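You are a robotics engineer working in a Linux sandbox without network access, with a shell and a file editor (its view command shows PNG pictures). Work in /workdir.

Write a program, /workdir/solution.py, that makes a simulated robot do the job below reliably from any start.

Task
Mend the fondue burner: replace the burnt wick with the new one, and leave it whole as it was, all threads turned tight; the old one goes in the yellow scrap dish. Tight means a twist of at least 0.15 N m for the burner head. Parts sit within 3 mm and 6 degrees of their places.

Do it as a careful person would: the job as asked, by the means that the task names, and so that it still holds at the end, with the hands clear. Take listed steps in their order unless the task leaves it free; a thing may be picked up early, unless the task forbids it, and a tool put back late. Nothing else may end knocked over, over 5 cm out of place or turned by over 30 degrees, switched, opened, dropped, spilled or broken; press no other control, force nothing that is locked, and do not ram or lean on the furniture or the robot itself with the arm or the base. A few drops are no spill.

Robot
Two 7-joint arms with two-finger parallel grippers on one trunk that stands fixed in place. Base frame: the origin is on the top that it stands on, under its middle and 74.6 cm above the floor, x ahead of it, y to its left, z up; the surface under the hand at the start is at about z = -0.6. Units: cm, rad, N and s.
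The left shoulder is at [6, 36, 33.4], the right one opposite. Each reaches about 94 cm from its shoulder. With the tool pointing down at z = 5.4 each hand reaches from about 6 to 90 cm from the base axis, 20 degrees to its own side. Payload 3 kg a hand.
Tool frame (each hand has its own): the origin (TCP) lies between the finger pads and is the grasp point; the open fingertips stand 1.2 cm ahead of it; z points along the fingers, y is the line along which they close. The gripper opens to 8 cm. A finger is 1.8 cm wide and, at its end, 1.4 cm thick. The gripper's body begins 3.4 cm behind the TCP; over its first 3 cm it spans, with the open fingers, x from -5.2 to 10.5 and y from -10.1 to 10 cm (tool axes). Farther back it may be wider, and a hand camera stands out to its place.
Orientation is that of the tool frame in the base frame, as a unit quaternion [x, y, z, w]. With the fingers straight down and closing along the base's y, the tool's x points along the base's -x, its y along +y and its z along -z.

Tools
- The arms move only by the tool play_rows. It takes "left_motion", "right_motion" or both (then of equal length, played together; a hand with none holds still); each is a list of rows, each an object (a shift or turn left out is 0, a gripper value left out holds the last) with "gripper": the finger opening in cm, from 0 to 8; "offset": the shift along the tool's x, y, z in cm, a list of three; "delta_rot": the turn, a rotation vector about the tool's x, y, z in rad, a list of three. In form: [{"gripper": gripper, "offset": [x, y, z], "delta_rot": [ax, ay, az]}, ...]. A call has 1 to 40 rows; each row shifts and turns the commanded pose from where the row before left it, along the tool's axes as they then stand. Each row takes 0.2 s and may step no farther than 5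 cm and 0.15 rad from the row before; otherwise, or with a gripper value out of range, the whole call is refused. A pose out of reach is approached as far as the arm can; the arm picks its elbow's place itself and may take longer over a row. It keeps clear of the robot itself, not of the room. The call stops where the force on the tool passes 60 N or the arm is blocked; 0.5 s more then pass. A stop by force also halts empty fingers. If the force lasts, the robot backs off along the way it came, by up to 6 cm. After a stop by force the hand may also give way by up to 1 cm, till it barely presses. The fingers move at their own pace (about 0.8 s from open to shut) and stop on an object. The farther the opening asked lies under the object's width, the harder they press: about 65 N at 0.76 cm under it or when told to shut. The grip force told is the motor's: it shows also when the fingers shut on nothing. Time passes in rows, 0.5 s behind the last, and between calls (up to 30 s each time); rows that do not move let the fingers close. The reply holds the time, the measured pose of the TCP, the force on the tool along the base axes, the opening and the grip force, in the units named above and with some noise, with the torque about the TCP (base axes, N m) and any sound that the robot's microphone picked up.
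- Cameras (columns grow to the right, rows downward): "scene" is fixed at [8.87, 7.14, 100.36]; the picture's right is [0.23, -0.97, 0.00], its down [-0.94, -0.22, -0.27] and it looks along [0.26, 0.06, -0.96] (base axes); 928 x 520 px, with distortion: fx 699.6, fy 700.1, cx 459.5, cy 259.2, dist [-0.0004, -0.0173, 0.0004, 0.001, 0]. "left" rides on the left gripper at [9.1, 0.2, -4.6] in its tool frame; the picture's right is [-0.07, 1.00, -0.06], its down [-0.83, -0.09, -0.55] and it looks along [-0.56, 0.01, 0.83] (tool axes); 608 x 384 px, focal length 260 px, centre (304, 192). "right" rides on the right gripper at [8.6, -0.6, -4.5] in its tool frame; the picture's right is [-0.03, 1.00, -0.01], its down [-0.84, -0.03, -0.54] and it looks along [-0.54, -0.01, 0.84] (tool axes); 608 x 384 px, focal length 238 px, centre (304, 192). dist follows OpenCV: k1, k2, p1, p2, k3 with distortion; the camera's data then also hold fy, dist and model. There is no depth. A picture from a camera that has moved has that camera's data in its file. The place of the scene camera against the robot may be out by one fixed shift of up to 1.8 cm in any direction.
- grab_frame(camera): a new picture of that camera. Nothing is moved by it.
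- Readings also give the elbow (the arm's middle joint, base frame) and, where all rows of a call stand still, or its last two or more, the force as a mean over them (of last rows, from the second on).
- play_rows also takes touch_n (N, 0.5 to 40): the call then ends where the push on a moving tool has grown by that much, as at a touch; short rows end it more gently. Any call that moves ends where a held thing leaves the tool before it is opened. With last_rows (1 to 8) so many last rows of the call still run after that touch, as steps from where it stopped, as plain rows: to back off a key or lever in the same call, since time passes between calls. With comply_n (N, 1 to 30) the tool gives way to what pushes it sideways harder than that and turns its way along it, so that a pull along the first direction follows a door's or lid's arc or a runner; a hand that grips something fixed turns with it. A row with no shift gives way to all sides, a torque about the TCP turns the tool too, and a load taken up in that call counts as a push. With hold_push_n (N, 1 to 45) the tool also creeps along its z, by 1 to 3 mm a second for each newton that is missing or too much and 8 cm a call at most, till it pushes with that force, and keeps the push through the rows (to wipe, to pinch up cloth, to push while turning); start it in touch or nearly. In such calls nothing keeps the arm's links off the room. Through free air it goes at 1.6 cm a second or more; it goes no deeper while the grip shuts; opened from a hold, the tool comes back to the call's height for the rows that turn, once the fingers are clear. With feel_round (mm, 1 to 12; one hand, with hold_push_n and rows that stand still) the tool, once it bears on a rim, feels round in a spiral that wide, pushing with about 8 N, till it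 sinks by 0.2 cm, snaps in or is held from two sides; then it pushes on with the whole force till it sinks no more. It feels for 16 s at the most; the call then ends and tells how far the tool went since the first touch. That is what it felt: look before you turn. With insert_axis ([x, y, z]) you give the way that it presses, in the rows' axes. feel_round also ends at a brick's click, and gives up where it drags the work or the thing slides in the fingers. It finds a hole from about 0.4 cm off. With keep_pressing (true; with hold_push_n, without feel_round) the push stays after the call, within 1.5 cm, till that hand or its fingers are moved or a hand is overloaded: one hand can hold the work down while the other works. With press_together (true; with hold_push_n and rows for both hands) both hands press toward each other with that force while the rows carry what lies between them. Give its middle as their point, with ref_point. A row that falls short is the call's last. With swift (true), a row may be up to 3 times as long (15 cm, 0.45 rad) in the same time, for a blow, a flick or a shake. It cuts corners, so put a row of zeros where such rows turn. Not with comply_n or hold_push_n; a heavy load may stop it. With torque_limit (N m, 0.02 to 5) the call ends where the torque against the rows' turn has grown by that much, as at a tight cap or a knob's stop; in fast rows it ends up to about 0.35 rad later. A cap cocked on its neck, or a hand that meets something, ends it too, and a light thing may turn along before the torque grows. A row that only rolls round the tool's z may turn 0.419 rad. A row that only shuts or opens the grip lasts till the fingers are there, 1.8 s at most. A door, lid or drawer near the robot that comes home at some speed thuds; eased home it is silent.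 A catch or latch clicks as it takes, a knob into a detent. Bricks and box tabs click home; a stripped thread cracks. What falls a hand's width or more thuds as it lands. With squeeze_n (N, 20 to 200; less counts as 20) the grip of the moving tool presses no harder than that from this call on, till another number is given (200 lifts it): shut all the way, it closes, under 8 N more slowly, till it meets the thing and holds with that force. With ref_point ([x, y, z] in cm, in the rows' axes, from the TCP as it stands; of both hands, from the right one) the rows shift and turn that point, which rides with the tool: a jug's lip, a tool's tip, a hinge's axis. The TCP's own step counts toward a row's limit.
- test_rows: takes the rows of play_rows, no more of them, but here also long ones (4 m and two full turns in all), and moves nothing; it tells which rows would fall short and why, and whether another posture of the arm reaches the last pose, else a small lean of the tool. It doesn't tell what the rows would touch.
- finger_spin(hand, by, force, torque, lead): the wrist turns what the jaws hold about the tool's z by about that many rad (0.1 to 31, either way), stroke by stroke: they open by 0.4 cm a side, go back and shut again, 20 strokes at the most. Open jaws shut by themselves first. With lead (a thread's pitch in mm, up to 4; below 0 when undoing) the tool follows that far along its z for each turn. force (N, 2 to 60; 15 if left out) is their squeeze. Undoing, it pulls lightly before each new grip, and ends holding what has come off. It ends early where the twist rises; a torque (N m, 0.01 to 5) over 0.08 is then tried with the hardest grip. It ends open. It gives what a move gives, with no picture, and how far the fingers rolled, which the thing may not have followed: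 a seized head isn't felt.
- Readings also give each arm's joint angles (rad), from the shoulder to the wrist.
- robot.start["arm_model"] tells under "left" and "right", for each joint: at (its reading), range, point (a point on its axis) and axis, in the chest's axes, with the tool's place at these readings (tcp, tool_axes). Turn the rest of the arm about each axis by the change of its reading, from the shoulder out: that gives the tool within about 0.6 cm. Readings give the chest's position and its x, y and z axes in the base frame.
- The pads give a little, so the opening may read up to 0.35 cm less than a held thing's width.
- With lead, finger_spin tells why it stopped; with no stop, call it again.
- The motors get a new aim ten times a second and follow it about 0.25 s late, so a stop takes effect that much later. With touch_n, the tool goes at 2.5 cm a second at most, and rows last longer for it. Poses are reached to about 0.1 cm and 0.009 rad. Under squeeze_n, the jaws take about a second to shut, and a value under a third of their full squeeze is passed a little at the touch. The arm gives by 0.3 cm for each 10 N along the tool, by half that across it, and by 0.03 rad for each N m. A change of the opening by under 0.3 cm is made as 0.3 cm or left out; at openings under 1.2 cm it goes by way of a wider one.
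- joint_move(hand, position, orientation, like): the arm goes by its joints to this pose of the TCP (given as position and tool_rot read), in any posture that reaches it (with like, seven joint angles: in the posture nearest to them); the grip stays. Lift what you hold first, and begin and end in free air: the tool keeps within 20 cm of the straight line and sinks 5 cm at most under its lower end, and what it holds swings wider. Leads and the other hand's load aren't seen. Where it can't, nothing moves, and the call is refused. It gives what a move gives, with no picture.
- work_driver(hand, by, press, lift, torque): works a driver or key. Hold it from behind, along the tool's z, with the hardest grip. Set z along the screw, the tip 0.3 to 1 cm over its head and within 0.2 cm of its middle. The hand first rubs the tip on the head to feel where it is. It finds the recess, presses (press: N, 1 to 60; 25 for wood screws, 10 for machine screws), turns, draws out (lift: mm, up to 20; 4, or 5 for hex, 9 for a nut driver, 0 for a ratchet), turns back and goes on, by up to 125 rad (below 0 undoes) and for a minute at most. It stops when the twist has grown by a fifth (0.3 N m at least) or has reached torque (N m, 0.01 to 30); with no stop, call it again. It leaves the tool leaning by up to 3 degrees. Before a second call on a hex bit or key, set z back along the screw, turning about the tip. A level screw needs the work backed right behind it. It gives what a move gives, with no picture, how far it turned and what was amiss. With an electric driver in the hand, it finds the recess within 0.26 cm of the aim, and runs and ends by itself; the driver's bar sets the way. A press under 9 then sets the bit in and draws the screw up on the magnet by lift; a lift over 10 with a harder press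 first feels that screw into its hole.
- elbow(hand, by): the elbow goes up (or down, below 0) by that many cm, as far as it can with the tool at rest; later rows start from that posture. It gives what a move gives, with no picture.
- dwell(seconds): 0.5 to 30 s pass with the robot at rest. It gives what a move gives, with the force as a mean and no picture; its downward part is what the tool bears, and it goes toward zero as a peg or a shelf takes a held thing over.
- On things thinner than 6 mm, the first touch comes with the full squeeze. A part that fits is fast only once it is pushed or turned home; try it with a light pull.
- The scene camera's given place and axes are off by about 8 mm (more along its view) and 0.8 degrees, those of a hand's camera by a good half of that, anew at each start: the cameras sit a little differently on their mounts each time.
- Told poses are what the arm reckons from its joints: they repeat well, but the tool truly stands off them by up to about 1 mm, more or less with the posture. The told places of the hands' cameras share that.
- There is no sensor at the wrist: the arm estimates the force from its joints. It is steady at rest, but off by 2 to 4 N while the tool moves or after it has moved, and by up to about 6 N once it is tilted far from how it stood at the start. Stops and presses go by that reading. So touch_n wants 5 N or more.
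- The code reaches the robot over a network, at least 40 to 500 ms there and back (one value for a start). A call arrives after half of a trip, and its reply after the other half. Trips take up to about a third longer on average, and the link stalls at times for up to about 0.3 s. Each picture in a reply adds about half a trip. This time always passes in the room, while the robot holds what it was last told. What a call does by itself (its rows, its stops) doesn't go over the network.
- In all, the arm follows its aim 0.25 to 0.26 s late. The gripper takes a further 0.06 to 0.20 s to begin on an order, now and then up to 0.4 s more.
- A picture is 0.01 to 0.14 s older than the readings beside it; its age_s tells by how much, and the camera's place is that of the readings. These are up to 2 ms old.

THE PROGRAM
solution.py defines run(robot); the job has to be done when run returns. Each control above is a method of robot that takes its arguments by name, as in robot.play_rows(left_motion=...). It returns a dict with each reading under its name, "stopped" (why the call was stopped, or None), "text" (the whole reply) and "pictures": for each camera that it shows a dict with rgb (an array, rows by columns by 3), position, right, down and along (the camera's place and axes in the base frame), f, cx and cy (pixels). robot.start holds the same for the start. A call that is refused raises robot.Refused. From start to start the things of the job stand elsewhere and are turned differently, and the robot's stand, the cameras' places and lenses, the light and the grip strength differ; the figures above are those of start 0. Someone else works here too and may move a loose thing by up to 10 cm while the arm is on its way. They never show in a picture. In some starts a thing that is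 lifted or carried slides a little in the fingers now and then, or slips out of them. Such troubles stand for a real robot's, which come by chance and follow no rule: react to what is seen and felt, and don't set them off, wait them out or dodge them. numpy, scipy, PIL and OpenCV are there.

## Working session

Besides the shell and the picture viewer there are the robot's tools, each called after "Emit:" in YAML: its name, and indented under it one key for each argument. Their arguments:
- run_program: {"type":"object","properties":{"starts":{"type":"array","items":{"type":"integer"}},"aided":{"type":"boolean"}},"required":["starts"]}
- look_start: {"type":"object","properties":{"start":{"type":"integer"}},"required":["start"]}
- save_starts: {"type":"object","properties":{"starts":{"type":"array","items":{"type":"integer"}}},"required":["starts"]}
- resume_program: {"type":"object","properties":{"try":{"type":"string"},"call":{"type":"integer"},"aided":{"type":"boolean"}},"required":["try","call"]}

Start 0 reads:
t: 0.0
left_position: [58.46, 33.12, 33.95]
left_tool_rot: [0.0, 1.0, 0.0, 0.0]
left_ft_force: [0.0, 0.0, 0.0]
left_wrist_torque: [0.0, 0.0, 0.0]
left_width: 8.0
left_grip_force: 0.0
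left_joint angles: [0.068, -0.07, -0.014, 2.133, -0.002, 1.079, 0.056]
left_elbow: [12.03, 35.71, 65.51]
right_position: [65.66, -19.43, 32.93]
right_tool_rot: [0.0, 1.0, 0.0, 0.0]
right_ft_force: [0.0, 0.0, 0.0]
right_wrist_torque: [0.0, 0.0, 0.0]
right_width: 8.0
right_grip_force: 0.0
right_joint angles: [0.194, 0.218, 0.084, 1.792, -0.019, 1.131, 0.284]
right_elbow: [20.4, -32.51, 62.49]
chest position: [-0.01, -0.01, 33.4]
chest axes: [[1.0, -0.0003, 0.0], [0.0003, 1.0, 0.0], [0.0, 0.0, 1.0]]
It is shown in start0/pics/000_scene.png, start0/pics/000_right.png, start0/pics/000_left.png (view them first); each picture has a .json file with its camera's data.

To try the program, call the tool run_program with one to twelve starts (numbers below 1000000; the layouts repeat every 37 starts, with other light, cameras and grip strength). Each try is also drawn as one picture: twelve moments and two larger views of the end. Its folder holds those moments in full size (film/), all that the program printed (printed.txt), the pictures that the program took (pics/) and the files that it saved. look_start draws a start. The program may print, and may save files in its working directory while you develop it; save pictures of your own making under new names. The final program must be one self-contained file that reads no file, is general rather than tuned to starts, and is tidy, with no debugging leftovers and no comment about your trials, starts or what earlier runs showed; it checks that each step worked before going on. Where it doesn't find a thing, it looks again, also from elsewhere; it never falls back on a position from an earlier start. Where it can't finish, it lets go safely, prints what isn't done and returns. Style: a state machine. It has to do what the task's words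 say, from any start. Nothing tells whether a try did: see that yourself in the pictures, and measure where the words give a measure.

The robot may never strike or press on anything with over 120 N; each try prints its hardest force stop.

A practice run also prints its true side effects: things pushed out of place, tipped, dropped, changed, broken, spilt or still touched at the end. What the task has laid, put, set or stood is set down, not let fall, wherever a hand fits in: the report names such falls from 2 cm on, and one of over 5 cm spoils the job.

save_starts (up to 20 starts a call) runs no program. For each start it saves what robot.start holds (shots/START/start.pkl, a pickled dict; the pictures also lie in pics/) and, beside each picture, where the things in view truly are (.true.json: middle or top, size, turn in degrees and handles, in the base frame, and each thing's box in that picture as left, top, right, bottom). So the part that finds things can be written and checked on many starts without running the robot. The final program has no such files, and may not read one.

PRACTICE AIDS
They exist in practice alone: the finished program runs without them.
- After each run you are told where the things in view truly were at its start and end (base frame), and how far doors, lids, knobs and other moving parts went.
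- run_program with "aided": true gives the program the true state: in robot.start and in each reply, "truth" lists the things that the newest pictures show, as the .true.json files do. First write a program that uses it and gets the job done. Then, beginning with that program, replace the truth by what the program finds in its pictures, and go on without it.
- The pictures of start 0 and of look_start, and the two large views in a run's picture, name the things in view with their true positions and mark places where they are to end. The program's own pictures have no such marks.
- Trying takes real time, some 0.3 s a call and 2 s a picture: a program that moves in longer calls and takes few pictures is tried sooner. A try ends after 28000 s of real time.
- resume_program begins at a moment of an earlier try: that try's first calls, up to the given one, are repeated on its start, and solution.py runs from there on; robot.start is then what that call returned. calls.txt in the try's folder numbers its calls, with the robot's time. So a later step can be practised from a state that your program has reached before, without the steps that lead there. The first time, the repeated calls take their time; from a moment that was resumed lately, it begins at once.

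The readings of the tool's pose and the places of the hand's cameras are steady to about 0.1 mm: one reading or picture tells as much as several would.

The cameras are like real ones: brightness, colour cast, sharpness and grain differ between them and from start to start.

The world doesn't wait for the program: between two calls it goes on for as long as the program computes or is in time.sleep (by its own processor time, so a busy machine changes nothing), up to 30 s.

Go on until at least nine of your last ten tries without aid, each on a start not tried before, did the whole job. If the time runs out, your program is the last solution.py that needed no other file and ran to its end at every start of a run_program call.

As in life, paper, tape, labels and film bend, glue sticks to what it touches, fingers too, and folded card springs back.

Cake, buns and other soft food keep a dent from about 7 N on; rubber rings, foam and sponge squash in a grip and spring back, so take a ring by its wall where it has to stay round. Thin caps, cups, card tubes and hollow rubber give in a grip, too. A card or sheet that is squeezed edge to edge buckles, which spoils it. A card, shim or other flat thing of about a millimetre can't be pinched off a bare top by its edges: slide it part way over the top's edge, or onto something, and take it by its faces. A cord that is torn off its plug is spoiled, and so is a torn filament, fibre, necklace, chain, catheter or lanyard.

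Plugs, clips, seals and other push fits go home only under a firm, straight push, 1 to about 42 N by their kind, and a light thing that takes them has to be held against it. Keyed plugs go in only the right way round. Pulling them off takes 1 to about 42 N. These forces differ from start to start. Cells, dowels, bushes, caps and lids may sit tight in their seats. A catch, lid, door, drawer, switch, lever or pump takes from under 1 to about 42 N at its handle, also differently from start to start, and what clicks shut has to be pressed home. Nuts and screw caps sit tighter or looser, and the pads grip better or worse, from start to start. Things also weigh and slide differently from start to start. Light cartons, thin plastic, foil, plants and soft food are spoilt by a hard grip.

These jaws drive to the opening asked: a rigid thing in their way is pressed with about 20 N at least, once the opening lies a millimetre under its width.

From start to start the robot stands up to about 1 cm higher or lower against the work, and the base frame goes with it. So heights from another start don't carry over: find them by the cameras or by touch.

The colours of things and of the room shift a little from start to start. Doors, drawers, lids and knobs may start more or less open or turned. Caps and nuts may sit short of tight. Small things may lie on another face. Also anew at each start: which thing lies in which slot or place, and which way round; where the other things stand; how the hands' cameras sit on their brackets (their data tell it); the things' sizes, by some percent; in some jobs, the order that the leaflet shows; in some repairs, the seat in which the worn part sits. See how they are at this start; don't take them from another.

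```bash
cd /workdir; ls -laR . | head -50; cat start0/pics/*.json; nproc; python3 -V
```

```text
.:
total 16
drwxr-xr-x  4 agent agent 4096 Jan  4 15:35 .
drwxr-xr-x 22 root  root  4096 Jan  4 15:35 ..
drwxr-xr-x  2 agent agent 4096 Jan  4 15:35 pics
drwxr-xr-x  3 agent agent 4096 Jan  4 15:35 start0

./pics:
total 8
drwxr-xr-x 2 agent agent 4096 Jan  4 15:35 .
drwxr-xr-x 4 agent agent 4096 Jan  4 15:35 ..

./start0:
total 12
drwxr-xr-x 3 agent agent 4096 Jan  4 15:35 .
drwxr-xr-x 4 agent agent 4096 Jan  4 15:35 ..
drwxr-xr-x 2 agent agent 4096 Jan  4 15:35 pics

./start0/pics:
total 1192
drwxr-xr-x 2 agent agent   4096 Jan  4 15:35 .
drwxr-xr-x 3 agent agent   4096 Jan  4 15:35 ..
-rw-r--r-- 1 agent agent    194 Jan  1  1970 000_left.json
-rw-r--r-- 1 agent agent 295571 Jan  1  1970 000_left.png
-rw-r--r-- 1 agent agent    195 Jan  1  1970 000_right.json
-rw-r--r-- 1 agent agent 263490 Jan  1  1970 000_right.png
-rw-r--r-- 1 agent agent    272 Jan  1  1970 000_scene.json
-rw-r--r-- 1 agent agent 633133 Jan  1  1970 000_scene.png
{"position": [49.4, 33.34, 38.59], "right": [0.0712, 0.9957, 0.0596], "down": [0.8271, -0.0923, 0.5545], "along": [0.5576, 0.0099, -0.8301], "f": 259.7, "cx": 304.0, "cy": 192.0, "age_s": 0.031}{"position": [56.91, -20.06, 37.31], "right": [0.0306, 0.9996, 0.0065], "down": [0.8419, -0.0293, 0.5389], "along": [0.5388, -0.011, -0.8424], "f": 237.6, "cx": 304.0, "cy": 192.0, "age_s": 0.02}{"position": [8.87, 7.14, 100.36], "right": [0.2319, -0.9727, 0.0], "down": [-0.9369, -0.2233, -0.2688], "along": [0.2615, 0.0623, -0.9632], "f": 699.6, "cx": 459.5, "cy": 259.2, "fy": 700.1, "dist": [-0.0004, -0.0173, 0.0004, 0.001, 0], "model": "radial", "age_s": 0.089}2
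Python 3.13.15
```

View /workdir/start0/pics/000_scene.png

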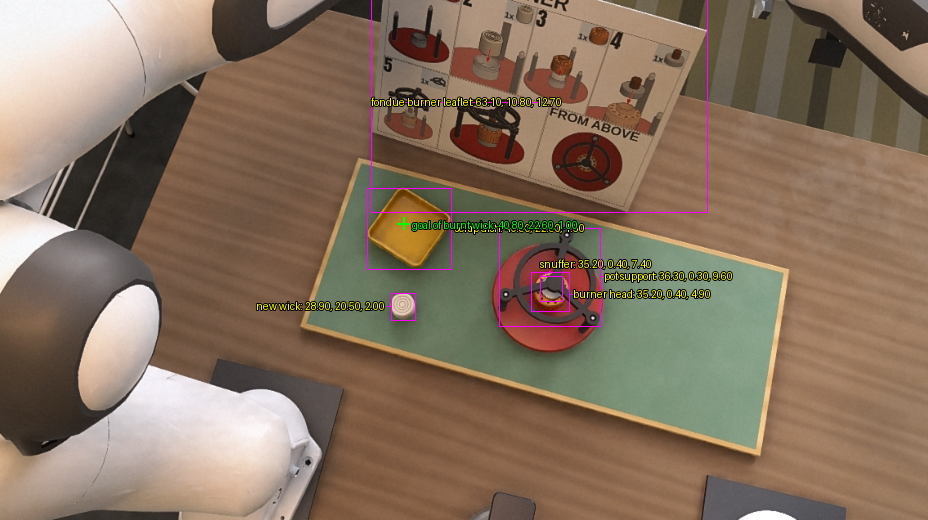

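View /workdir/start0/pics/000_right.png

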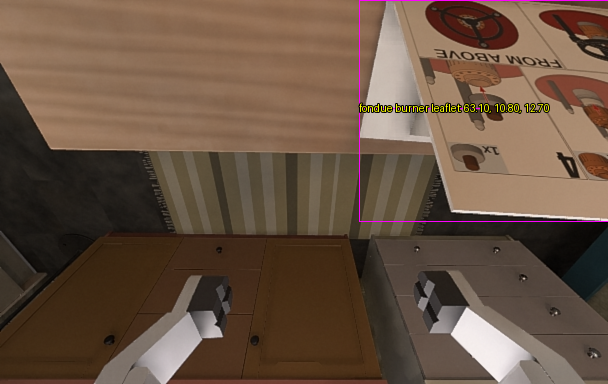

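View /workdir/start0/pics/000_left.png

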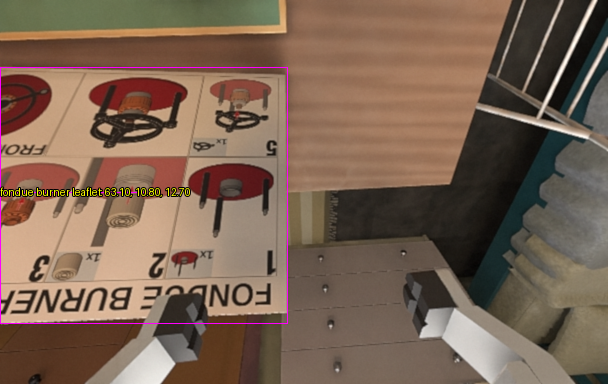

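Emit:
save_starts:
  starts: [0,1,2,3,4,5,6,7,8,9,10,11,12,13,14,15,16,17,18,19]

```text
shots/0: start.pkl, pics/000_scene.true.json, pics/000_right.true.json, pics/000_left.true.json
shots/1: start.pkl, pics/000_scene.true.json, pics/000_right.true.json, pics/000_left.true.json
shots/2: start.pkl, pics/000_scene.true.json, pics/000_right.true.json, pics/000_left.true.json
shots/3: start.pkl, pics/000_scene.true.json, pics/000_right.true.json, pics/000_left.true.json
shots/4: start.pkl, pics/000_scene.true.json, pics/000_right.true.json, pics/000_left.true.json
shots/5: start.pkl, pics/000_scene.true.json, pics/000_right.true.json, pics/000_left.true.json
shots/6: start.pkl, pics/000_scene.true.json, pics/000_right.true.json, pics/000_left.true.json
shots/7: start.pkl, pics/000_scene.true.json, pics/000_right.true.json, pics/000_left.true.json
shots/8: start.pkl, pics/000_scene.true.json, pics/000_right.true.json, pics/000_left.true.json
shots/9: start.pkl, pics/000_scene.true.json, pics/000_right.true.json, pics/000_left.true.json
shots/10: start.pkl, pics/000_scene.true.json, pics/000_right.true.json, pics/000_left.true.json
shots/11: start.pkl, pics/000_scene.true.json, pics/000_right.true.json, pics/000_left.true.json
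shots/12: start.pkl, pics/000_scene.true.json, pics/000_right.true.json, pics/000_left.true.json
shots/13: start.pkl, pics/000_scene.true.json, pics/000_right.true.json, pics/000_left.true.json
shots/14: start.pkl, pics/000_scene.true.json, pics/000_right.true.json, pics/000_left.true.json
shots/15: start.pkl, pics/000_scene.true.json, pics/000_right.true.json, pics/000_left.true.json
shots/16: start.pkl, pics/000_scene.true.json, pics/000_right.true.json, pics/000_left.true.json
shots/17: start.pkl, pics/000_scene.true.json, pics/000_right.true.json, pics/000_left.true.json
shots/18: start.pkl, pics/000_scene.true.json, pics/000_right.true.json, pics/000_left.true.json
shots/19: start.pkl, pics/000_scene.true.json, pics/000_right.true.json, pics/000_left.true.json
```

```bash
cd /workdir; ls -R shots | head -30; cat shots/0/pics/*.true.json
```

```text
shots:
0
1
10
11
12
13
14
15
16
17
18
19
2
3
4
5
6
7
8
9

shots/0:
pics
start.pkl

shots/0/pics:
000_left.json
000_left.png
000_left.true.json
{"time_s": 0.0, "things": [{"name": "new wick", "centre": [28.9, 20.5, 2.0], "size": [3.4, 3.4, 2.9], "yaw": 20.0, "tilt": 0, "foot_top_z": [0.6, 3.4]}, {"name": "snuffer", "centre": [35.2, 0.4, 7.4], "size": [3.4, 3.4, 2.7], "yaw": -93.0, "tilt": 0, "foot_top_z": [6.0, 8.7]}, {"name": "pot support", "centre": [36.3, 0.3, 9.6], "size": [13.7, 13.3, 1.2], "yaw": -93.0, "tilt": 0, "foot_top_z": [9.1, 10.2]}, {"name": "burner head", "centre": [35.2, 0.4, 4.9], "size": [5.0, 5.0, 3.7], "yaw": -93.0, "tilt": 0, "foot_top_z": [3.1, 6.8]}, {"name": "yellow scrap dish", "top": [40.8, 22.6, 1.0], "size": [8.4, 8.4], "yaw": -110.0}, {"name": "fondue burner leaflet", "centre": [63.1, 10.8, 12.7], "size": [42.0, 19.3, 26.5], "yaw": -96.0, "tilt": 0, "foot_top_z": [-0.6, 25.9], "box": [0, 67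, 287, 323]}, {"name": "scrap dish", "centre": [40.8, 22.6, 1.6], "size": [9.5, 9.5, 2.1], "yaw": 70.0, "tilt": 0, "foot_top_z": [0.6, 2.7]}]}{"time_s": 0.0, "things": [{"name": "new wick", "centre": [28.9, 20.5, 2.0], "size": [3.4, 3.4, 2.9], "yaw": 20.0, "tilt": 0, "foot_top_z": [0.6, 3.4]}, {"name": "snuffer", "centre": [35.2, 0.4, 7.4], "size": [3.4, 3.4, 2.7], "yaw": -93.0, "tilt": 0, "foot_top_z": [6.0, 8.7]}, {"name": "pot support", "centre": [36.3, 0.3, 9.6], "size": [13.7, 13.3, 1.2], "yaw": -93.0, "tilt": 0, "foot_top_z": [9.1, 10.2]}, {"name": "burner head", "centre": [35.2, 0.4, 4.9], "size": [5.0, 5.0, 3.7], "yaw": -93.0, "tilt": 0, "foot_top_z": [3.1, 6.8]}, {"name": "yellow scrap dish", "top": [40.8, 22.6, 1.0], "size": [8.4, 8.4], "yaw": -110.0}, {"name": "fondue burner leaflet", "centre": [63.1, 10.8, 12.7], "size": [42.0, 19.3, 26.5], "yaw": -96.0, "tilt": 0, "foot_top_z": [-0.6, 25.9], "box": [359, 0, 608, 221]}, {"name": "scrap dish", "centre": [40.8, 22.6, 1.6], "size": [9.5, 9.5, 2.1], "yaw": 70.0, "tilt": 0, "foot_top_z": [0.6, 2.7]}]}{"time_s": 0.0, "things": [{"name": "new wick", "centre": [28.9, 20.5, 2.0], "size": [3.4, 3.4, 2.9], "yaw": 20.0, "tilt": 0, "foot_top_z": [0.6, 3.4], "box": [391, 293, 415, 320]}, {"name": "snuffer", "centre": [35.2, 0.4, 7.4], "size": [3.4, 3.4, 2.7], "yaw": -93.0, "tilt": 0, "foot_top_z": [6.0, 8.7], "box": [540, 276, 562, 301]}, {"name": "pot support", "centre": [36.3, 0.3, 9.6], "size": [13.7, 13.3, 1.2], "yaw": -93.0, "tilt": 0, "foot_top_z": [9.1, 10.2], "box": [499, 228, 600, 326]}, {"name": "burner head", "centre": [35.2, 0.4, 4.9], "size": [5.0, 5.0, 3.7], "yaw": -93.0, "tilt": 0, "foot_top_z": [3.1, 6.8], "box": [531, 272, 569, 311]}, {"name": "yellow scrap dish", "top": [40.8, 22.6, 1.0], "size": [8.4, 8.4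], "yaw": -110.0}, {"name": "fondue burner leaflet", "centre": [63.1, 10.8, 12.7], "size": [42.0, 19.3, 26.5], "yaw": -96.0, "tilt": 0, "foot_top_z": [-0.6, 25.9], "box": [371, -5, 707, 212]}, {"name": "scrap dish", "centre": [40.8, 22.6, 1.6], "size": [9.5, 9.5, 2.1], "yaw": 70.0, "tilt": 0, "foot_top_z": [0.6, 2.7], "box": [367, 188, 451, 269]}]}
```

```bash
cd /workdir; cat > show_true.py <<'E'
import json,sys,glob,os
for s in sorted(int(x) for x in os.listdir('shots')):
    t=json.load(open(f'shots/{s}/pics/000_scene.true.json'))
    print('---',s, json.load(open(f'shots/{s}/pics/000_scene.json'))['position'])
    for th in t['things']:
        if th['name']=='yellow scrap dish': continue
        print('  ',th['name'][:12].ljust(12),th.get('centre'),th.get('size'),th.get('yaw'),th.get('tilt'),th.get('foot_top_z'))
E
python3 show_true.py
python3 - <<'E'
import pickle,numpy as np
from PIL import Image
d=pickle.load(open('/workdir/shots/0/start.pkl','rb'))
for k,v in d.items():
    if k=='pictures':
        for c,p in v.items(): print(c,{a:(b if a!='rgb' else b.shape) for a,b in p.items()})
    else: print(k,repr(v))
ims=[pickle.load(open(f'/workdir/shots/{s}/start.pkl','rb'))['pictures']['scene']['rgb'] for s in range(20)]
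for k in range(2):
    g=np.vstack([np.hstack([i[40:520,200:900] for i in ims[k*9+r*3:k*9+r*3+3]]) for r in range(3)])
    Image.fromarray(g).save(f'/workdir/pics/grid{k}.png')
E
```

```text
--- 0 [8.87, 7.14, 100.36]
   new wick     [28.9, 20.5, 2.0] [3.4, 3.4, 2.9] 20.0 0 [0.6, 3.4]
   snuffer      [35.2, 0.4, 7.4] [3.4, 3.4, 2.7] -93.0 0 [6.0, 8.7]
   pot support  [36.3, 0.3, 9.6] [13.7, 13.3, 1.2] -93.0 0 [9.1, 10.2]
   burner head  [35.2, 0.4, 4.9] [5.0, 5.0, 3.7] -93.0 0 [3.1, 6.8]
   fondue burne [63.1, 10.8, 12.7] [42.0, 19.3, 26.5] -96.0 0 [-0.6, 25.9]
   scrap dish   [40.8, 22.6, 1.6] [9.5, 9.5, 2.1] 70.0 0 [0.6, 2.7]
--- 1 [9.74, 15.69, 97.56]
   new wick     [25.1, 23.3, 1.6] [3.6, 3.6, 3.0] 99.0 0 [0.1, 3.1]
   snuffer      [25.9, 2.6, 7.2] [3.6, 3.6, 2.8] -125.0 0 [5.8, 8.6]
   pot support  [26.8, 1.9, 9.6] [14.3, 13.9, 1.2] -125.0 0 [9.0, 10.2]
   burner head  [25.9, 2.6, 4.7] [5.2, 5.2, 3.9] -125.0 0 [2.7, 6.6]
   fondue burne [56.0, -4.0, 12.3] [42.0, 19.3, 26.5] -125.0 0 [-1.0, 25.5]
   scrap dish   [42.1, 19.3, 1.2] [9.4, 9.4, 2.2] 40.0 0 [0.1, 2.3]
--- 2 [17.25, 82.13, 71.67]
   new wick     [20.9, 17.7, 1.0] [3.4, 3.4, 2.8] -131.0 0 [-0.4, 2.4]
   snuffer      [34.7, -2.8, 7.4] [3.4, 3.4, 2.6] -96.0 0 [6.1, 8.7]
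   pot support  [35.8, -2.9, 9.6] [13.5, 13.1, 1.1] -96.0 0 [9.1, 10.2]
   burner head  [34.7, -2.8, 5.0] [4.9, 4.9, 3.7] -96.0 0 [3.2, 6.8]
   fondue burne [65.6, 17.6, 12.9] [42.0, 19.3, 26.5] -97.0 0 [-0.4, 26.1]
   scrap dish   [38.0, 21.0, 1.8] [9.5, 9.5, 2.1] 80.0 0 [0.7, 2.8]
   burner stand [34.7, -2.8, 5.4] [15.9, 15.9, 9.4] -96.0 0 [0.7, 10.1]
   green work b [34.7, -2.8, 0.2] [67.0, 27.4, 1.1] -96.0 0 [-0.4, 0.7]
--- 3 [-18.61, -24.48, 65.03]
   new wick     [27.7, 25.7, 1.7] [3.3, 3.3, 2.8] 9.0 0 [0.3, 3.1]
   snuffer      [33.6, 0.8, 6.9] [3.3, 3.3, 2.6] -103.0 0 [5.6, 8.2]
   pot support  [34.6, 0.5, 9.1] [13.3, 12.9, 1.1] -103.0 0 [8.6, 9.7]
   burner head  [33.6, 0.8, 4.5] [4.8, 4.8, 3.6] -103.0 0 [2.7, 6.3]
   fondue burne [63.8, 7.4, 12.4] [42.0, 19.3, 26.5] -99.0 0 [-0.9, 25.7]
   scrap dish   [39.4, 24.3, 1.3] [9.8, 9.8, 2.0] 89.0 0 [0.3, 2.4]
   burner stand [33.6, 0.8, 4.9] [15.7, 15.7, 9.3] -103.0 0 [0.3, 9.6]
   green work b [33.6, 0.8, -0.3] [66.1, 26.0, 1.2] -103.0 0 [-0.9, 0.3]
--- 4 [-4.88, 8.07, 101.13]
   new wick     [13.3, 18.3, 1.2] [3.5, 3.5, 3.0] -35.0 28 [-1.2, 3.7]
   snuffer      [29.1, 1.8, 7.3] [3.5, 3.5, 2.8] -89.0 0 [5.9, 8.7]
   pot support  [30.2, 1.9, 9.7] [14.2, 13.7, 1.2] -89.0 0 [9.1, 10.3]
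   burner head  [29.1, 1.8, 4.8] [5.1, 5.1, 3.8] -89.0 0 [2.9, 6.7]
   fondue burne [58.3, 10.9, 12.4] [42.0, 19.3, 26.5] -89.0 0 [-0.8, 25.7]
   scrap dish   [30.2, 26.7, 1.4] [9.6, 9.6, 2.2] -174.0 0 [0.3, 2.5]
--- 5 [1.95, 0.82, 94.51]
   new wick     [27.8, 16.7, 1.9] [3.5, 3.5, 2.9] 157.0 0 [0.4, 3.3]
   snuffer      [33.6, -1.8, 7.3] [3.5, 3.5, 2.7] -101.0 0 [5.9, 8.6]
   pot support  [34.7, -2.0, 9.6] [13.8, 13.4, 1.2] -101.0 0 [9.0, 10.2]
   burner head  [33.6, -1.8, 4.8] [5.0, 5.0, 3.8] -101.0 0 [2.9, 6.7]
   fondue burne [63.6, 9.5, 12.6] [42.0, 19.3, 26.5] -107.0 0 [-0.7, 25.9]
   scrap dish   [41.2, 20.1, 1.5] [9.4, 9.4, 2.2] 61.0 0 [0.4, 2.6]
   burner stand [33.6, -1.8, 5.3] [16.4, 16.4, 9.6] -101.0 0 [0.4, 10.1]
   green work b [33.6, -1.8, -0.1] [66.4, 26.1, 1.1] -101.0 0 [-0.7, 0.4]
--- 6 [-10.69, 18.93, 128.19]
   new wick     [23.7, 22.8, 2.0] [3.4, 3.4, 2.8] -147.0 0 [0.6, 3.4]
   snuffer      [29.4, -1.8, 7.2] [3.4, 3.4, 2.6] -96.0 0 [5.9, 8.5]
   pot support  [30.5, -2.0, 9.4] [13.4, 13.0, 1.1] -96.0 0 [8.9, 10.0]
   burner head  [29.4, -1.8, 4.8] [4.8, 4.8, 3.6] -96.0 0 [3.0, 6.6]
   fondue burne [56.7, -0.5, 12.7] [42.0, 19.3, 26.5] -99.0 0 [-0.6, 25.9]
   burner stand [29.4, -1.8, 5.2] [15.8, 15.8, 9.3] -96.0 0 [0.6, 9.9]
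   green work b [29.4, -1.8, 0.0] [65.5, 26.1, 1.2] -96.0 0 [-0.6, 0.6]
   scrap dish   [33.7, 21.0, 1.6] [9.5, 9.5, 2.0] 82.0 0 [0.6, 2.6]
--- 7 [-1.35, 17.07, 93.74]
   new wick     [18.1, 15.9, 2.0] [3.4, 3.4, 2.9] -154.0 0 [0.6, 3.5]
   snuffer      [29.6, -3.1, 7.4] [3.4, 3.4, 2.7] -95.0 0 [6.0, 8.7]
   pot support  [30.7, -3.2, 9.7] [13.7, 13.3, 1.2] -95.0 0 [9.1, 10.2]
   burner head  [29.6, -3.1, 4.9] [4.9, 4.9, 3.7] -95.0 0 [3.1, 6.8]
   fondue burne [58.0, 1.0, 12.7] [42.0, 19.3, 26.5] -97.0 0 [-0.5, 26.0]
   scrap dish   [29.8, 16.4, 1.7] [9.9, 9.9, 2.1] 115.0 0 [0.6, 2.7]
   burner stand [29.6, -3.1, 5.4] [16.2, 16.2, 9.5] -95.0 0 [0.6, 10.1]
   green work b [29.6, -3.1, 0.0] [65.6, 27.1, 1.1] -95.0 0 [-0.5, 0.6]
--- 8 [10.43, 19.29, 96.4]
   new wick     [24.0, 27.4, 2.0] [3.5, 3.5, 2.9] 141.0 0 [0.6, 3.5]
   snuffer      [34.7, 5.1, 7.4] [3.5, 3.5, 2.7] -83.0 0 [6.1, 8.8]
   pot support  [35.9, 5.2, 9.7] [13.9, 13.4, 1.2] -83.0 0 [9.2, 10.3]
   burner head  [34.7, 5.1, 5.0] [5.0, 5.0, 3.8] -83.0 0 [3.1, 6.8]
   fondue burne [60.5, 28.5, 12.7] [42.0, 19.3, 26.5] -86.0 0 [-0.6, 26.0]
   burner stand [34.7, 5.1, 5.4] [16.4, 16.4, 9.6] -83.0 0 [0.6, 10.2]
   scrap dish   [32.5, 30.5, 1.7] [9.3, 9.3, 2.2] 115.0 0 [0.6, 2.8]
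   green work b [34.7, 5.1, 0.0] [65.7, 26.7, 1.1] -83.0 0 [-0.6, 0.6]
--- 9 [-6.86, 4.78, 94.44]
   new wick     [19.8, 18.4, 2.4] [3.5, 3.5, 2.9] -174.0 0 [0.9, 3.9]
   snuffer      [28.2, 0.6, 7.9] [3.5, 3.5, 2.7] -91.0 0 [6.5, 9.3]
   pot support  [29.3, 0.6, 10.3] [14.1, 13.7, 1.2] -91.0 0 [9.7, 10.9]
   burner head  [28.2, 0.6, 5.4] [5.1, 5.1, 3.8] -91.0 0 [3.5, 7.3]
   fondue burne [55.6, 12.3, 13.1] [42.0, 19.3, 26.5] -92.0 0 [-0.2, 26.3]
   scrap dish   [29.7, 24.3, 2.0] [9.9, 9.9, 2.1] 95.0 0 [0.9, 3.0]
   burner stand [28.2, 0.6, 5.8] [16.7, 16.7, 9.8] -91.0 0 [0.9, 10.7]
   green work b [28.2, 0.6, 0.4] [64.5, 27.5, 1.1] -91.0 0 [-0.2, 0.9]
--- 10 [0.56, 8.4, 90.95]
   new wick     [16.6, 25.3, 2.5] [3.4, 3.4, 2.8] 141.0 0 [1.1, 3.9]
   snuffer      [23.1, 5.6, 7.8] [3.4, 3.4, 2.6] -98.0 0 [6.5, 9.1]
   pot support  [24.2, 5.5, 10.0] [13.5, 13.1, 1.1] -98.0 0 [9.5, 10.6]
   burner head  [23.1, 5.6, 5.4] [4.9, 4.9, 3.7] -98.0 0 [3.5, 7.2]
   fondue burne [52.9, 15.6, 13.2] [42.0, 19.3, 26.5] -101.0 0 [-0.1, 26.4]
   burner stand [23.1, 5.6, 5.8] [16.0, 16.0, 9.4] -98.0 0 [1.1, 10.5]
   green work b [23.1, 5.6, 0.5] [67.7, 27.3, 1.2] -98.0 0 [-0.1, 1.1]
   scrap dish   [30.1, 29.1, 2.1] [9.8, 9.8, 2.1] 84.0 0 [1.1, 3.2]
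--- 11 [1.84, 19.85, 97.97]
   new wick     [23.8, 21.2, 1.8] [3.3, 3.3, 2.8] 144.0 0 [0.5, 3.2]
   snuffer      [32.4, 3.5, 7.0] [3.3, 3.3, 2.6] -95.0 0 [5.7, 8.3]
   pot support  [33.5, 3.4, 9.2] [13.3, 12.9, 1.1] -95.0 0 [8.7, 9.8]
   burner head  [32.4, 3.5, 4.7] [4.8, 4.8, 3.6] -95.0 0 [2.9, 6.5]
   fondue burne [62.2, 20.8, 12.6] [42.0, 19.3, 26.5] -94.0 0 [-0.7, 25.9]
   scrap dish   [36.6, 29.5, 1.5] [9.9, 9.9, 2.1] -121.0 0 [0.5, 2.6]
   burner stand [32.4, 3.5, 5.1] [15.7, 15.7, 9.3] -95.0 0 [0.5, 9.7]
   green work b [32.4, 3.5, -0.1] [67.1, 28.0, 1.1] -95.0 0 [-0.7, 0.5]
--- 12 [3.25, -0.1, 96.57]
   new wick     [19.8, 23.0, 2.5] [3.5, 3.5, 2.9] 171.0 0 [1.0, 4.0]
   snuffer      [32.7, 7.9, 7.9] [3.5, 3.5, 2.7] -85.0 0 [6.6, 9.3]
   pot support  [33.8, 8.0, 10.3] [13.9, 13.5, 1.2] -85.0 0 [9.7, 10.9]
   burner head  [32.7, 7.9, 5.5] [5.0, 5.0, 3.8] -85.0 0 [3.6, 7.3]
   fondue burne [55.1, 34.6, 13.1] [42.0, 19.3, 26.5] -85.0 0 [-0.1, 26.4]
   burner stand [32.7, 7.9, 5.9] [16.5, 16.5, 9.7] -85.0 0 [1.0, 10.7]
   scrap dish   [34.9, 29.5, 2.1] [9.5, 9.5, 2.0] -93.0 0 [1.0, 3.1]
   green work b [32.7, 7.9, 0.5] [63.0, 26.3, 1.2] -85.0 0 [-0.1, 1.0]
--- 13 [5.38, 8.13, 93.55]
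   new wick     [27.5, 22.0, 2.4] [3.5, 3.5, 2.9] 60.0 0 [1.0, 3.9]
   snuffer      [35.3, 1.9, 7.8] [3.5, 3.5, 2.7] -91.0 0 [6.5, 9.1]
   pot support  [36.4, 1.9, 10.1] [13.8, 13.4, 1.2] -91.0 0 [9.5, 10.7]
   burner head  [35.3, 1.9, 5.3] [5.0, 5.0, 3.7] -91.0 0 [3.5, 7.2]
   fondue burne [61.9, 13.6, 13.1] [42.0, 19.3, 26.5] -95.0 0 [-0.1, 26.4]
   scrap dish   [38.0, 23.3, 2.0] [9.3, 9.3, 2.0] -77.0 0 [1.0, 3.0]
   burner stand [35.3, 1.9, 5.8] [16.3, 16.3, 9.6] -91.0 0 [1.0, 10.6]
   green work b [35.3, 1.9, 0.4] [65.7, 27.3, 1.1] -91.0 0 [-0.1, 1.0]
--- 14 [12.49, 9.34, 102.73]
   new wick     [24.4, 16.5, 2.5] [3.5, 3.5, 2.9] -30.0 0 [1.0, 3.9]
   snuffer      [34.1, -2.0, 7.8] [3.5, 3.5, 2.7] -103.0 0 [6.5, 9.2]
   pot support  [35.2, -2.3, 10.2] [13.8, 13.4, 1.2] -103.0 0 [9.6, 10.8]
   burner head  [34.1, -2.0, 5.4] [5.0, 5.0, 3.8] -103.0 0 [3.5, 7.3]
   fondue burne [65.2, 4.0, 13.1] [42.0, 19.3, 26.5] -103.0 0 [-0.2, 26.4]
   scrap dish   [40.7, 21.2, 2.0] [9.7, 9.7, 2.0] -6.0 0 [1.0, 3.1]
   burner stand [34.1, -2.0, 5.8] [16.4, 16.4, 9.6] -103.0 0 [1.0, 10.6]
   green work b [34.1, -2.0, 0.4] [67.5, 27.7, 1.2] -103.0 0 [-0.2, 1.0]
--- 15 [4.99, -11.94, 93.48]
   new wick     [21.0, 19.1, 0.5] [3.5, 3.5, 2.9] -147.0 0 [-1.0, 1.9]
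   snuffer      [34.9, 0.7, 7.0] [3.5, 3.5, 2.7] -96.0 0 [5.7, 8.4]
   pot support  [36.1, 0.6, 9.3] [13.8, 13.4, 1.2] -96.0 0 [8.7, 9.9]
   burner head  [34.9, 0.7, 4.6] [5.0, 5.0, 3.7] -96.0 0 [2.7, 6.4]
   scrap dish   [41.0, 21.6, 1.3] [10.0, 10.0, 2.1] -16.0 0 [0.2, 2.3]
   fondue burne [62.0, 5.8, 12.3] [42.0, 19.3, 26.5] -97.0 0 [-1.0, 25.6]
   burner stand [34.9, 0.7, 5.0] [16.3, 16.3, 9.6] -96.0 0 [0.2, 9.8]
   green work b [34.9, 0.7, -0.4] [64.4, 26.2, 1.2] -96.0 0 [-1.0, 0.2]
--- 16 [69.86, -4.79, 90.76]
   new wick     [55.7, -19.8, 1.9] [3.4, 3.4, 2.9] 86.0 0 [0.4, 3.3]
   snuffer      [37.8, -20.7, 7.2] [3.4, 3.4, 2.7] 148.0 0 [5.9, 8.6]
   pot support  [37.2, -21.6, 9.5] [13.7, 13.3, 1.2] 148.0 0 [8.9, 10.1]
   burner head  [37.8, -20.7, 4.8] [5.0, 5.0, 3.7] 148.0 0 [2.9, 6.6]
   fondue burne [35.8, -51.5, 12.5] [42.0, 19.3, 26.5] 147.0 0 [-0.7, 25.8]
   scrap dish   [54.9, -35.0, 1.5] [9.9, 9.9, 2.2] -38.0 0 [0.4, 2.6]
   burner stand [37.8, -20.7, 5.2] [16.2, 16.2, 9.5] 148.0 0 [0.4, 10.0]
   green work b [37.8, -20.7, -0.1] [63.3, 27.9, 1.2] 148.0 0 [-0.7, 0.4]
--- 17 [-5.21, 3.25, 97.01]
   new wick     [11.7, 23.9, 1.0] [3.5, 3.5, 2.9] -154.0 0 [-0.4, 2.5]
   snuffer      [31.0, 9.1, 7.6] [3.5, 3.5, 2.7] -82.0 0 [6.3, 9.0]
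   pot support  [32.2, 9.3, 10.0] [14.0, 13.6, 1.2] -82.0 0 [9.4, 10.6]
   burner head  [31.0, 9.1, 5.1] [5.1, 5.1, 3.8] -82.0 0 [3.2, 7.0]
   fondue burne [57.9, 17.5, 12.8] [42.0, 19.3, 26.5] -79.0 0 [-0.4, 26.1]
   burner stand [31.0, 9.1, 5.6] [16.6, 16.6, 9.8] -82.0 0 [0.7, 10.5]
   green work b [31.0, 9.1, 0.1] [66.9, 27.8, 1.1] -82.0 0 [-0.4, 0.7]
   scrap dish   [29.2, 27.0, 1.7] [9.4, 9.4, 2.0] 8.0 0 [0.7, 2.7]
--- 18 [14.9, 22.44, 94.66]
   new wick     [31.8, 21.3, 1.8] [3.4, 3.4, 2.8] -146.0 0 [0.4, 3.2]
   snuffer      [27.7, 3.4, 7.0] [3.4, 3.4, 2.6] -122.0 0 [5.7, 8.3]
   pot support  [28.7, 2.8, 9.2] [13.4, 13.0, 1.1] -122.0 0 [8.7, 9.8]
   burner head  [27.7, 3.4, 4.6] [4.8, 4.8, 3.6] -122.0 0 [2.8, 6.4]
   fondue burne [57.1, 0.1, 12.5] [42.0, 19.3, 26.5] -120.0 0 [-0.7, 25.8]
   scrap dish   [42.7, 21.5, 1.4] [9.8, 9.8, 2.1] -132.0 0 [0.4, 2.5]
   burner stand [27.7, 3.4, 5.0] [15.9, 15.9, 9.3] -122.0 0 [0.4, 9.7]
--- 19 [63.74, -13.88, 93.13]
   new wick     [56.1, -22.6, 1.8] [3.4, 3.4, 2.9] 36.0 0 [0.4, 3.3]
   snuffer      [37.9, -20.7, 7.2] [3.4, 3.4, 2.7] 149.0 0 [5.9, 8.5]
   pot support  [37.4, -21.7, 9.5] [13.7, 13.3, 1.2] 149.0 0 [8.9, 10.1]
   burner head  [37.9, -20.7, 4.8] [5.0, 5.0, 3.7] 149.0 0 [2.9, 6.6]
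   fondue burne [33.8, -50.2, 12.5] [42.0, 19.3, 26.5] 149.0 0 [-0.8, 25.8]
   burner stand [37.9, -20.7, 5.2] [16.2, 16.2, 9.5] 149.0 0 [0.4, 10.0]
   green work b [37.9, -20.7, -0.2] [67.6, 26.0, 1.2] 149.0 0 [-0.8, 0.4]
   scrap dish   [58.8, -34.7, 1.5] [9.2, 9.2, 2.2] -36.0 0 [0.4, 2.6]
stopped None
text 't: 0.0\nleft_position: [58.46, 33.12, 33.95]\nleft_tool_rot: [0.0, 1.0, 0.0, 0.0]\nleft_ft_force: [0.0, 0.0, 0.0]\nleft_wrist_torque: [0.0, 0.0, 0.0]\nleft_width: 8.0\nleft_grip_force: 0.0\nleft_joint angles: [0.068, -0.07, -0.014, 2.133, -0.002, 1.079, 0.056]\nleft_elbow: [12.03, 35.71, 65.51]\nright_position: [65.66, -19.43, 32.93]\nright_tool_rot: [0.0, 1.0, 0.0, 0.0]\nright_ft_force: [0.0, 0.0, 0.0]\nright_wrist_torque: [0.0, 0.0, 0.0]\nright_width: 8.0\nright_grip_force: 0.0\nright_joint angles: [0.194, 0.218, 0.084, 1.792, -0.019, 1.131, 0.284]\nright_elbow: [20.4, -32.51, 62.49]\nchest position: [-0.01, -0.01, 33.4]\nchest axes: [[1.0, -0.0003, 0.0], [0.0003, 1.0, 0.0], [0.0, 0.0, 1.0]]'
t 0.0
left_position [58.46, 33.12, 33.95]
left_tool_rot [0.0, 1.0, 0.0, 0.0]
left_ft_force [0.0, 0.0, 0.0]
left_wrist_torque [0.0, 0.0, 0.0]
left_width 8.0
left_grip_force 0.0
left_joint angles [0.068, -0.07, -0.014, 2.133, -0.002, 1.079, 0.056]
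left_elbow [12.03, 35.71, 65.51]
right_position [65.66, -19.43, 32.93]
right_tool_rot [0.0, 1.0, 0.0, 0.0]
right_ft_force [0.0, 0.0, 0.0]
right_wrist_torque [0.0, 0.0, 0.0]
right_width 8.0
right_grip_force 0.0
right_joint angles [0.194, 0.218, 0.084, 1.792, -0.019, 1.131, 0.284]
right_elbow [20.4, -32.51, 62.49]
chest position [-0.01, -0.01, 33.4]
chest axes [[1.0, -0.0003, 0.0], [0.0003, 1.0, 0.0], [0.0, 0.0, 1.0]]
scene {'position': array([  8.87,   7.14, 100.36]), 'right': array([ 0.2319, -0.9727,  0.    ]), 'down': array([-0.9369, -0.2233, -0.2688]), 'along': array([ 0.2615,  0.0623, -0.9632]), 'f': 699.6, 'cx': 459.5, 'cy': 259.2, 'fy': 700.1, 'dist': array([-0.0004, -0.0173,  0.0004,  0.001 ,  0.    ]), 'model': 'radial', 'age_s': 0.089, 'rgb': (520, 928, 3)}
right {'position': array([ 56.91, -20.06,  37.31]), 'right': array([0.0306, 0.9996, 0.0065]), 'down': array([ 0.8419, -0.0293,  0.5389]), 'along': array([ 0.5388, -0.011 , -0.8424]), 'f': 237.6, 'cx': 304.0, 'cy': 192.0, 'age_s': 0.02, 'rgb': (384, 608, 3)}
left {'position': array([49.4 , 33.34, 38.59]), 'right': array([0.0712, 0.9957, 0.0596]), 'down': array([ 0.8271, -0.0923,  0.5545]), 'along': array([ 0.5576,  0.0099, -0.8301]), 'f': 259.7, 'cx': 304.0, 'cy': 192.0, 'age_s': 0.031, 'rgb': (384, 608, 3)}
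arm_model {'left': {'at': [0.06877, -0.07051, -0.01414, 2.13349, -0.00122, 1.07896, 0.05515], 'range': [[-2.86234, 2.86234], [-1.72788, 1.72788], [-2.86234, 2.86234], [0.10472, 3.03687], [-2.86234, 2.86234], [-0.57596, 3.12414], [-3.64774, 2.07694]], 'point': [[6.0, 36.0, 0.0], [6.0, 36.0, 0.0], [3.78, 36.15, 31.52], [11.99, 35.7, 32.11], [49.68, 33.63, 21.23], [49.68, 33.63, 21.23], [58.46, 33.14, 10.53]], 'axis': [[0.0, 0.0, -1.0], [0.0688, 0.9976, 0.0], [0.0704, -0.0049, -0.9975], [0.0547, 0.9985, -0.001], [-0.88, 0.0487, 0.4725], [0.0553, 0.9985, 0.0], [0.0002, 0.0, 1.0]], 'slides': [False, False, False, False, False, False, False], 'tcp': [58.46, 33.14, 0.53], 'tool_axes': [[-1.0, 0.0001, 0.0002], [0.0001, 1.0, 0.0], [-0.0002, 0.0, -1.0]]}, 'right': {'at': [0.19373, 0.21782, 0.08395, 1.79298, -0.01937, 1.13097, 0.28379], 'range': [[-2.86234, 2.86234], [-1.72788, 1.72788], [-2.86234, 2.86234], [0.10472, 3.03687], [-2.86234, 2.86234], [-0.57596, 3.12414], [-3.64774, 2.07694]], 'point': [[6.0, -36.0, 0.0], [6.0, -36.0, 0.0], [12.7, -34.69, 30.86], [20.44, -32.46, 29.08], [57.22, -21.9, 20.22], [57.22, -21.9, 20.22], [65.67, -19.42, 9.53]], 'axis': [[0.0, 0.0, 1.0], [-0.1925, 0.9813, 0.0], [0.212, 0.0416, 0.9764], [-0.2721, 0.9621, 0.0181], [0.8689, 0.2537, -0.4251], [-0.28, 0.96, 0.0005], [0.0006, 0.0007, -1.0]], 'slides': [False, False, False, False, False, False, False], 'tcp': [65.68, -19.42, -0.47], 'tool_axes': [[-1.0, -0.0001, -0.0006], [-0.0001, 1.0, 0.0007], [0.0006, 0.0007, -1.0]]}}
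```

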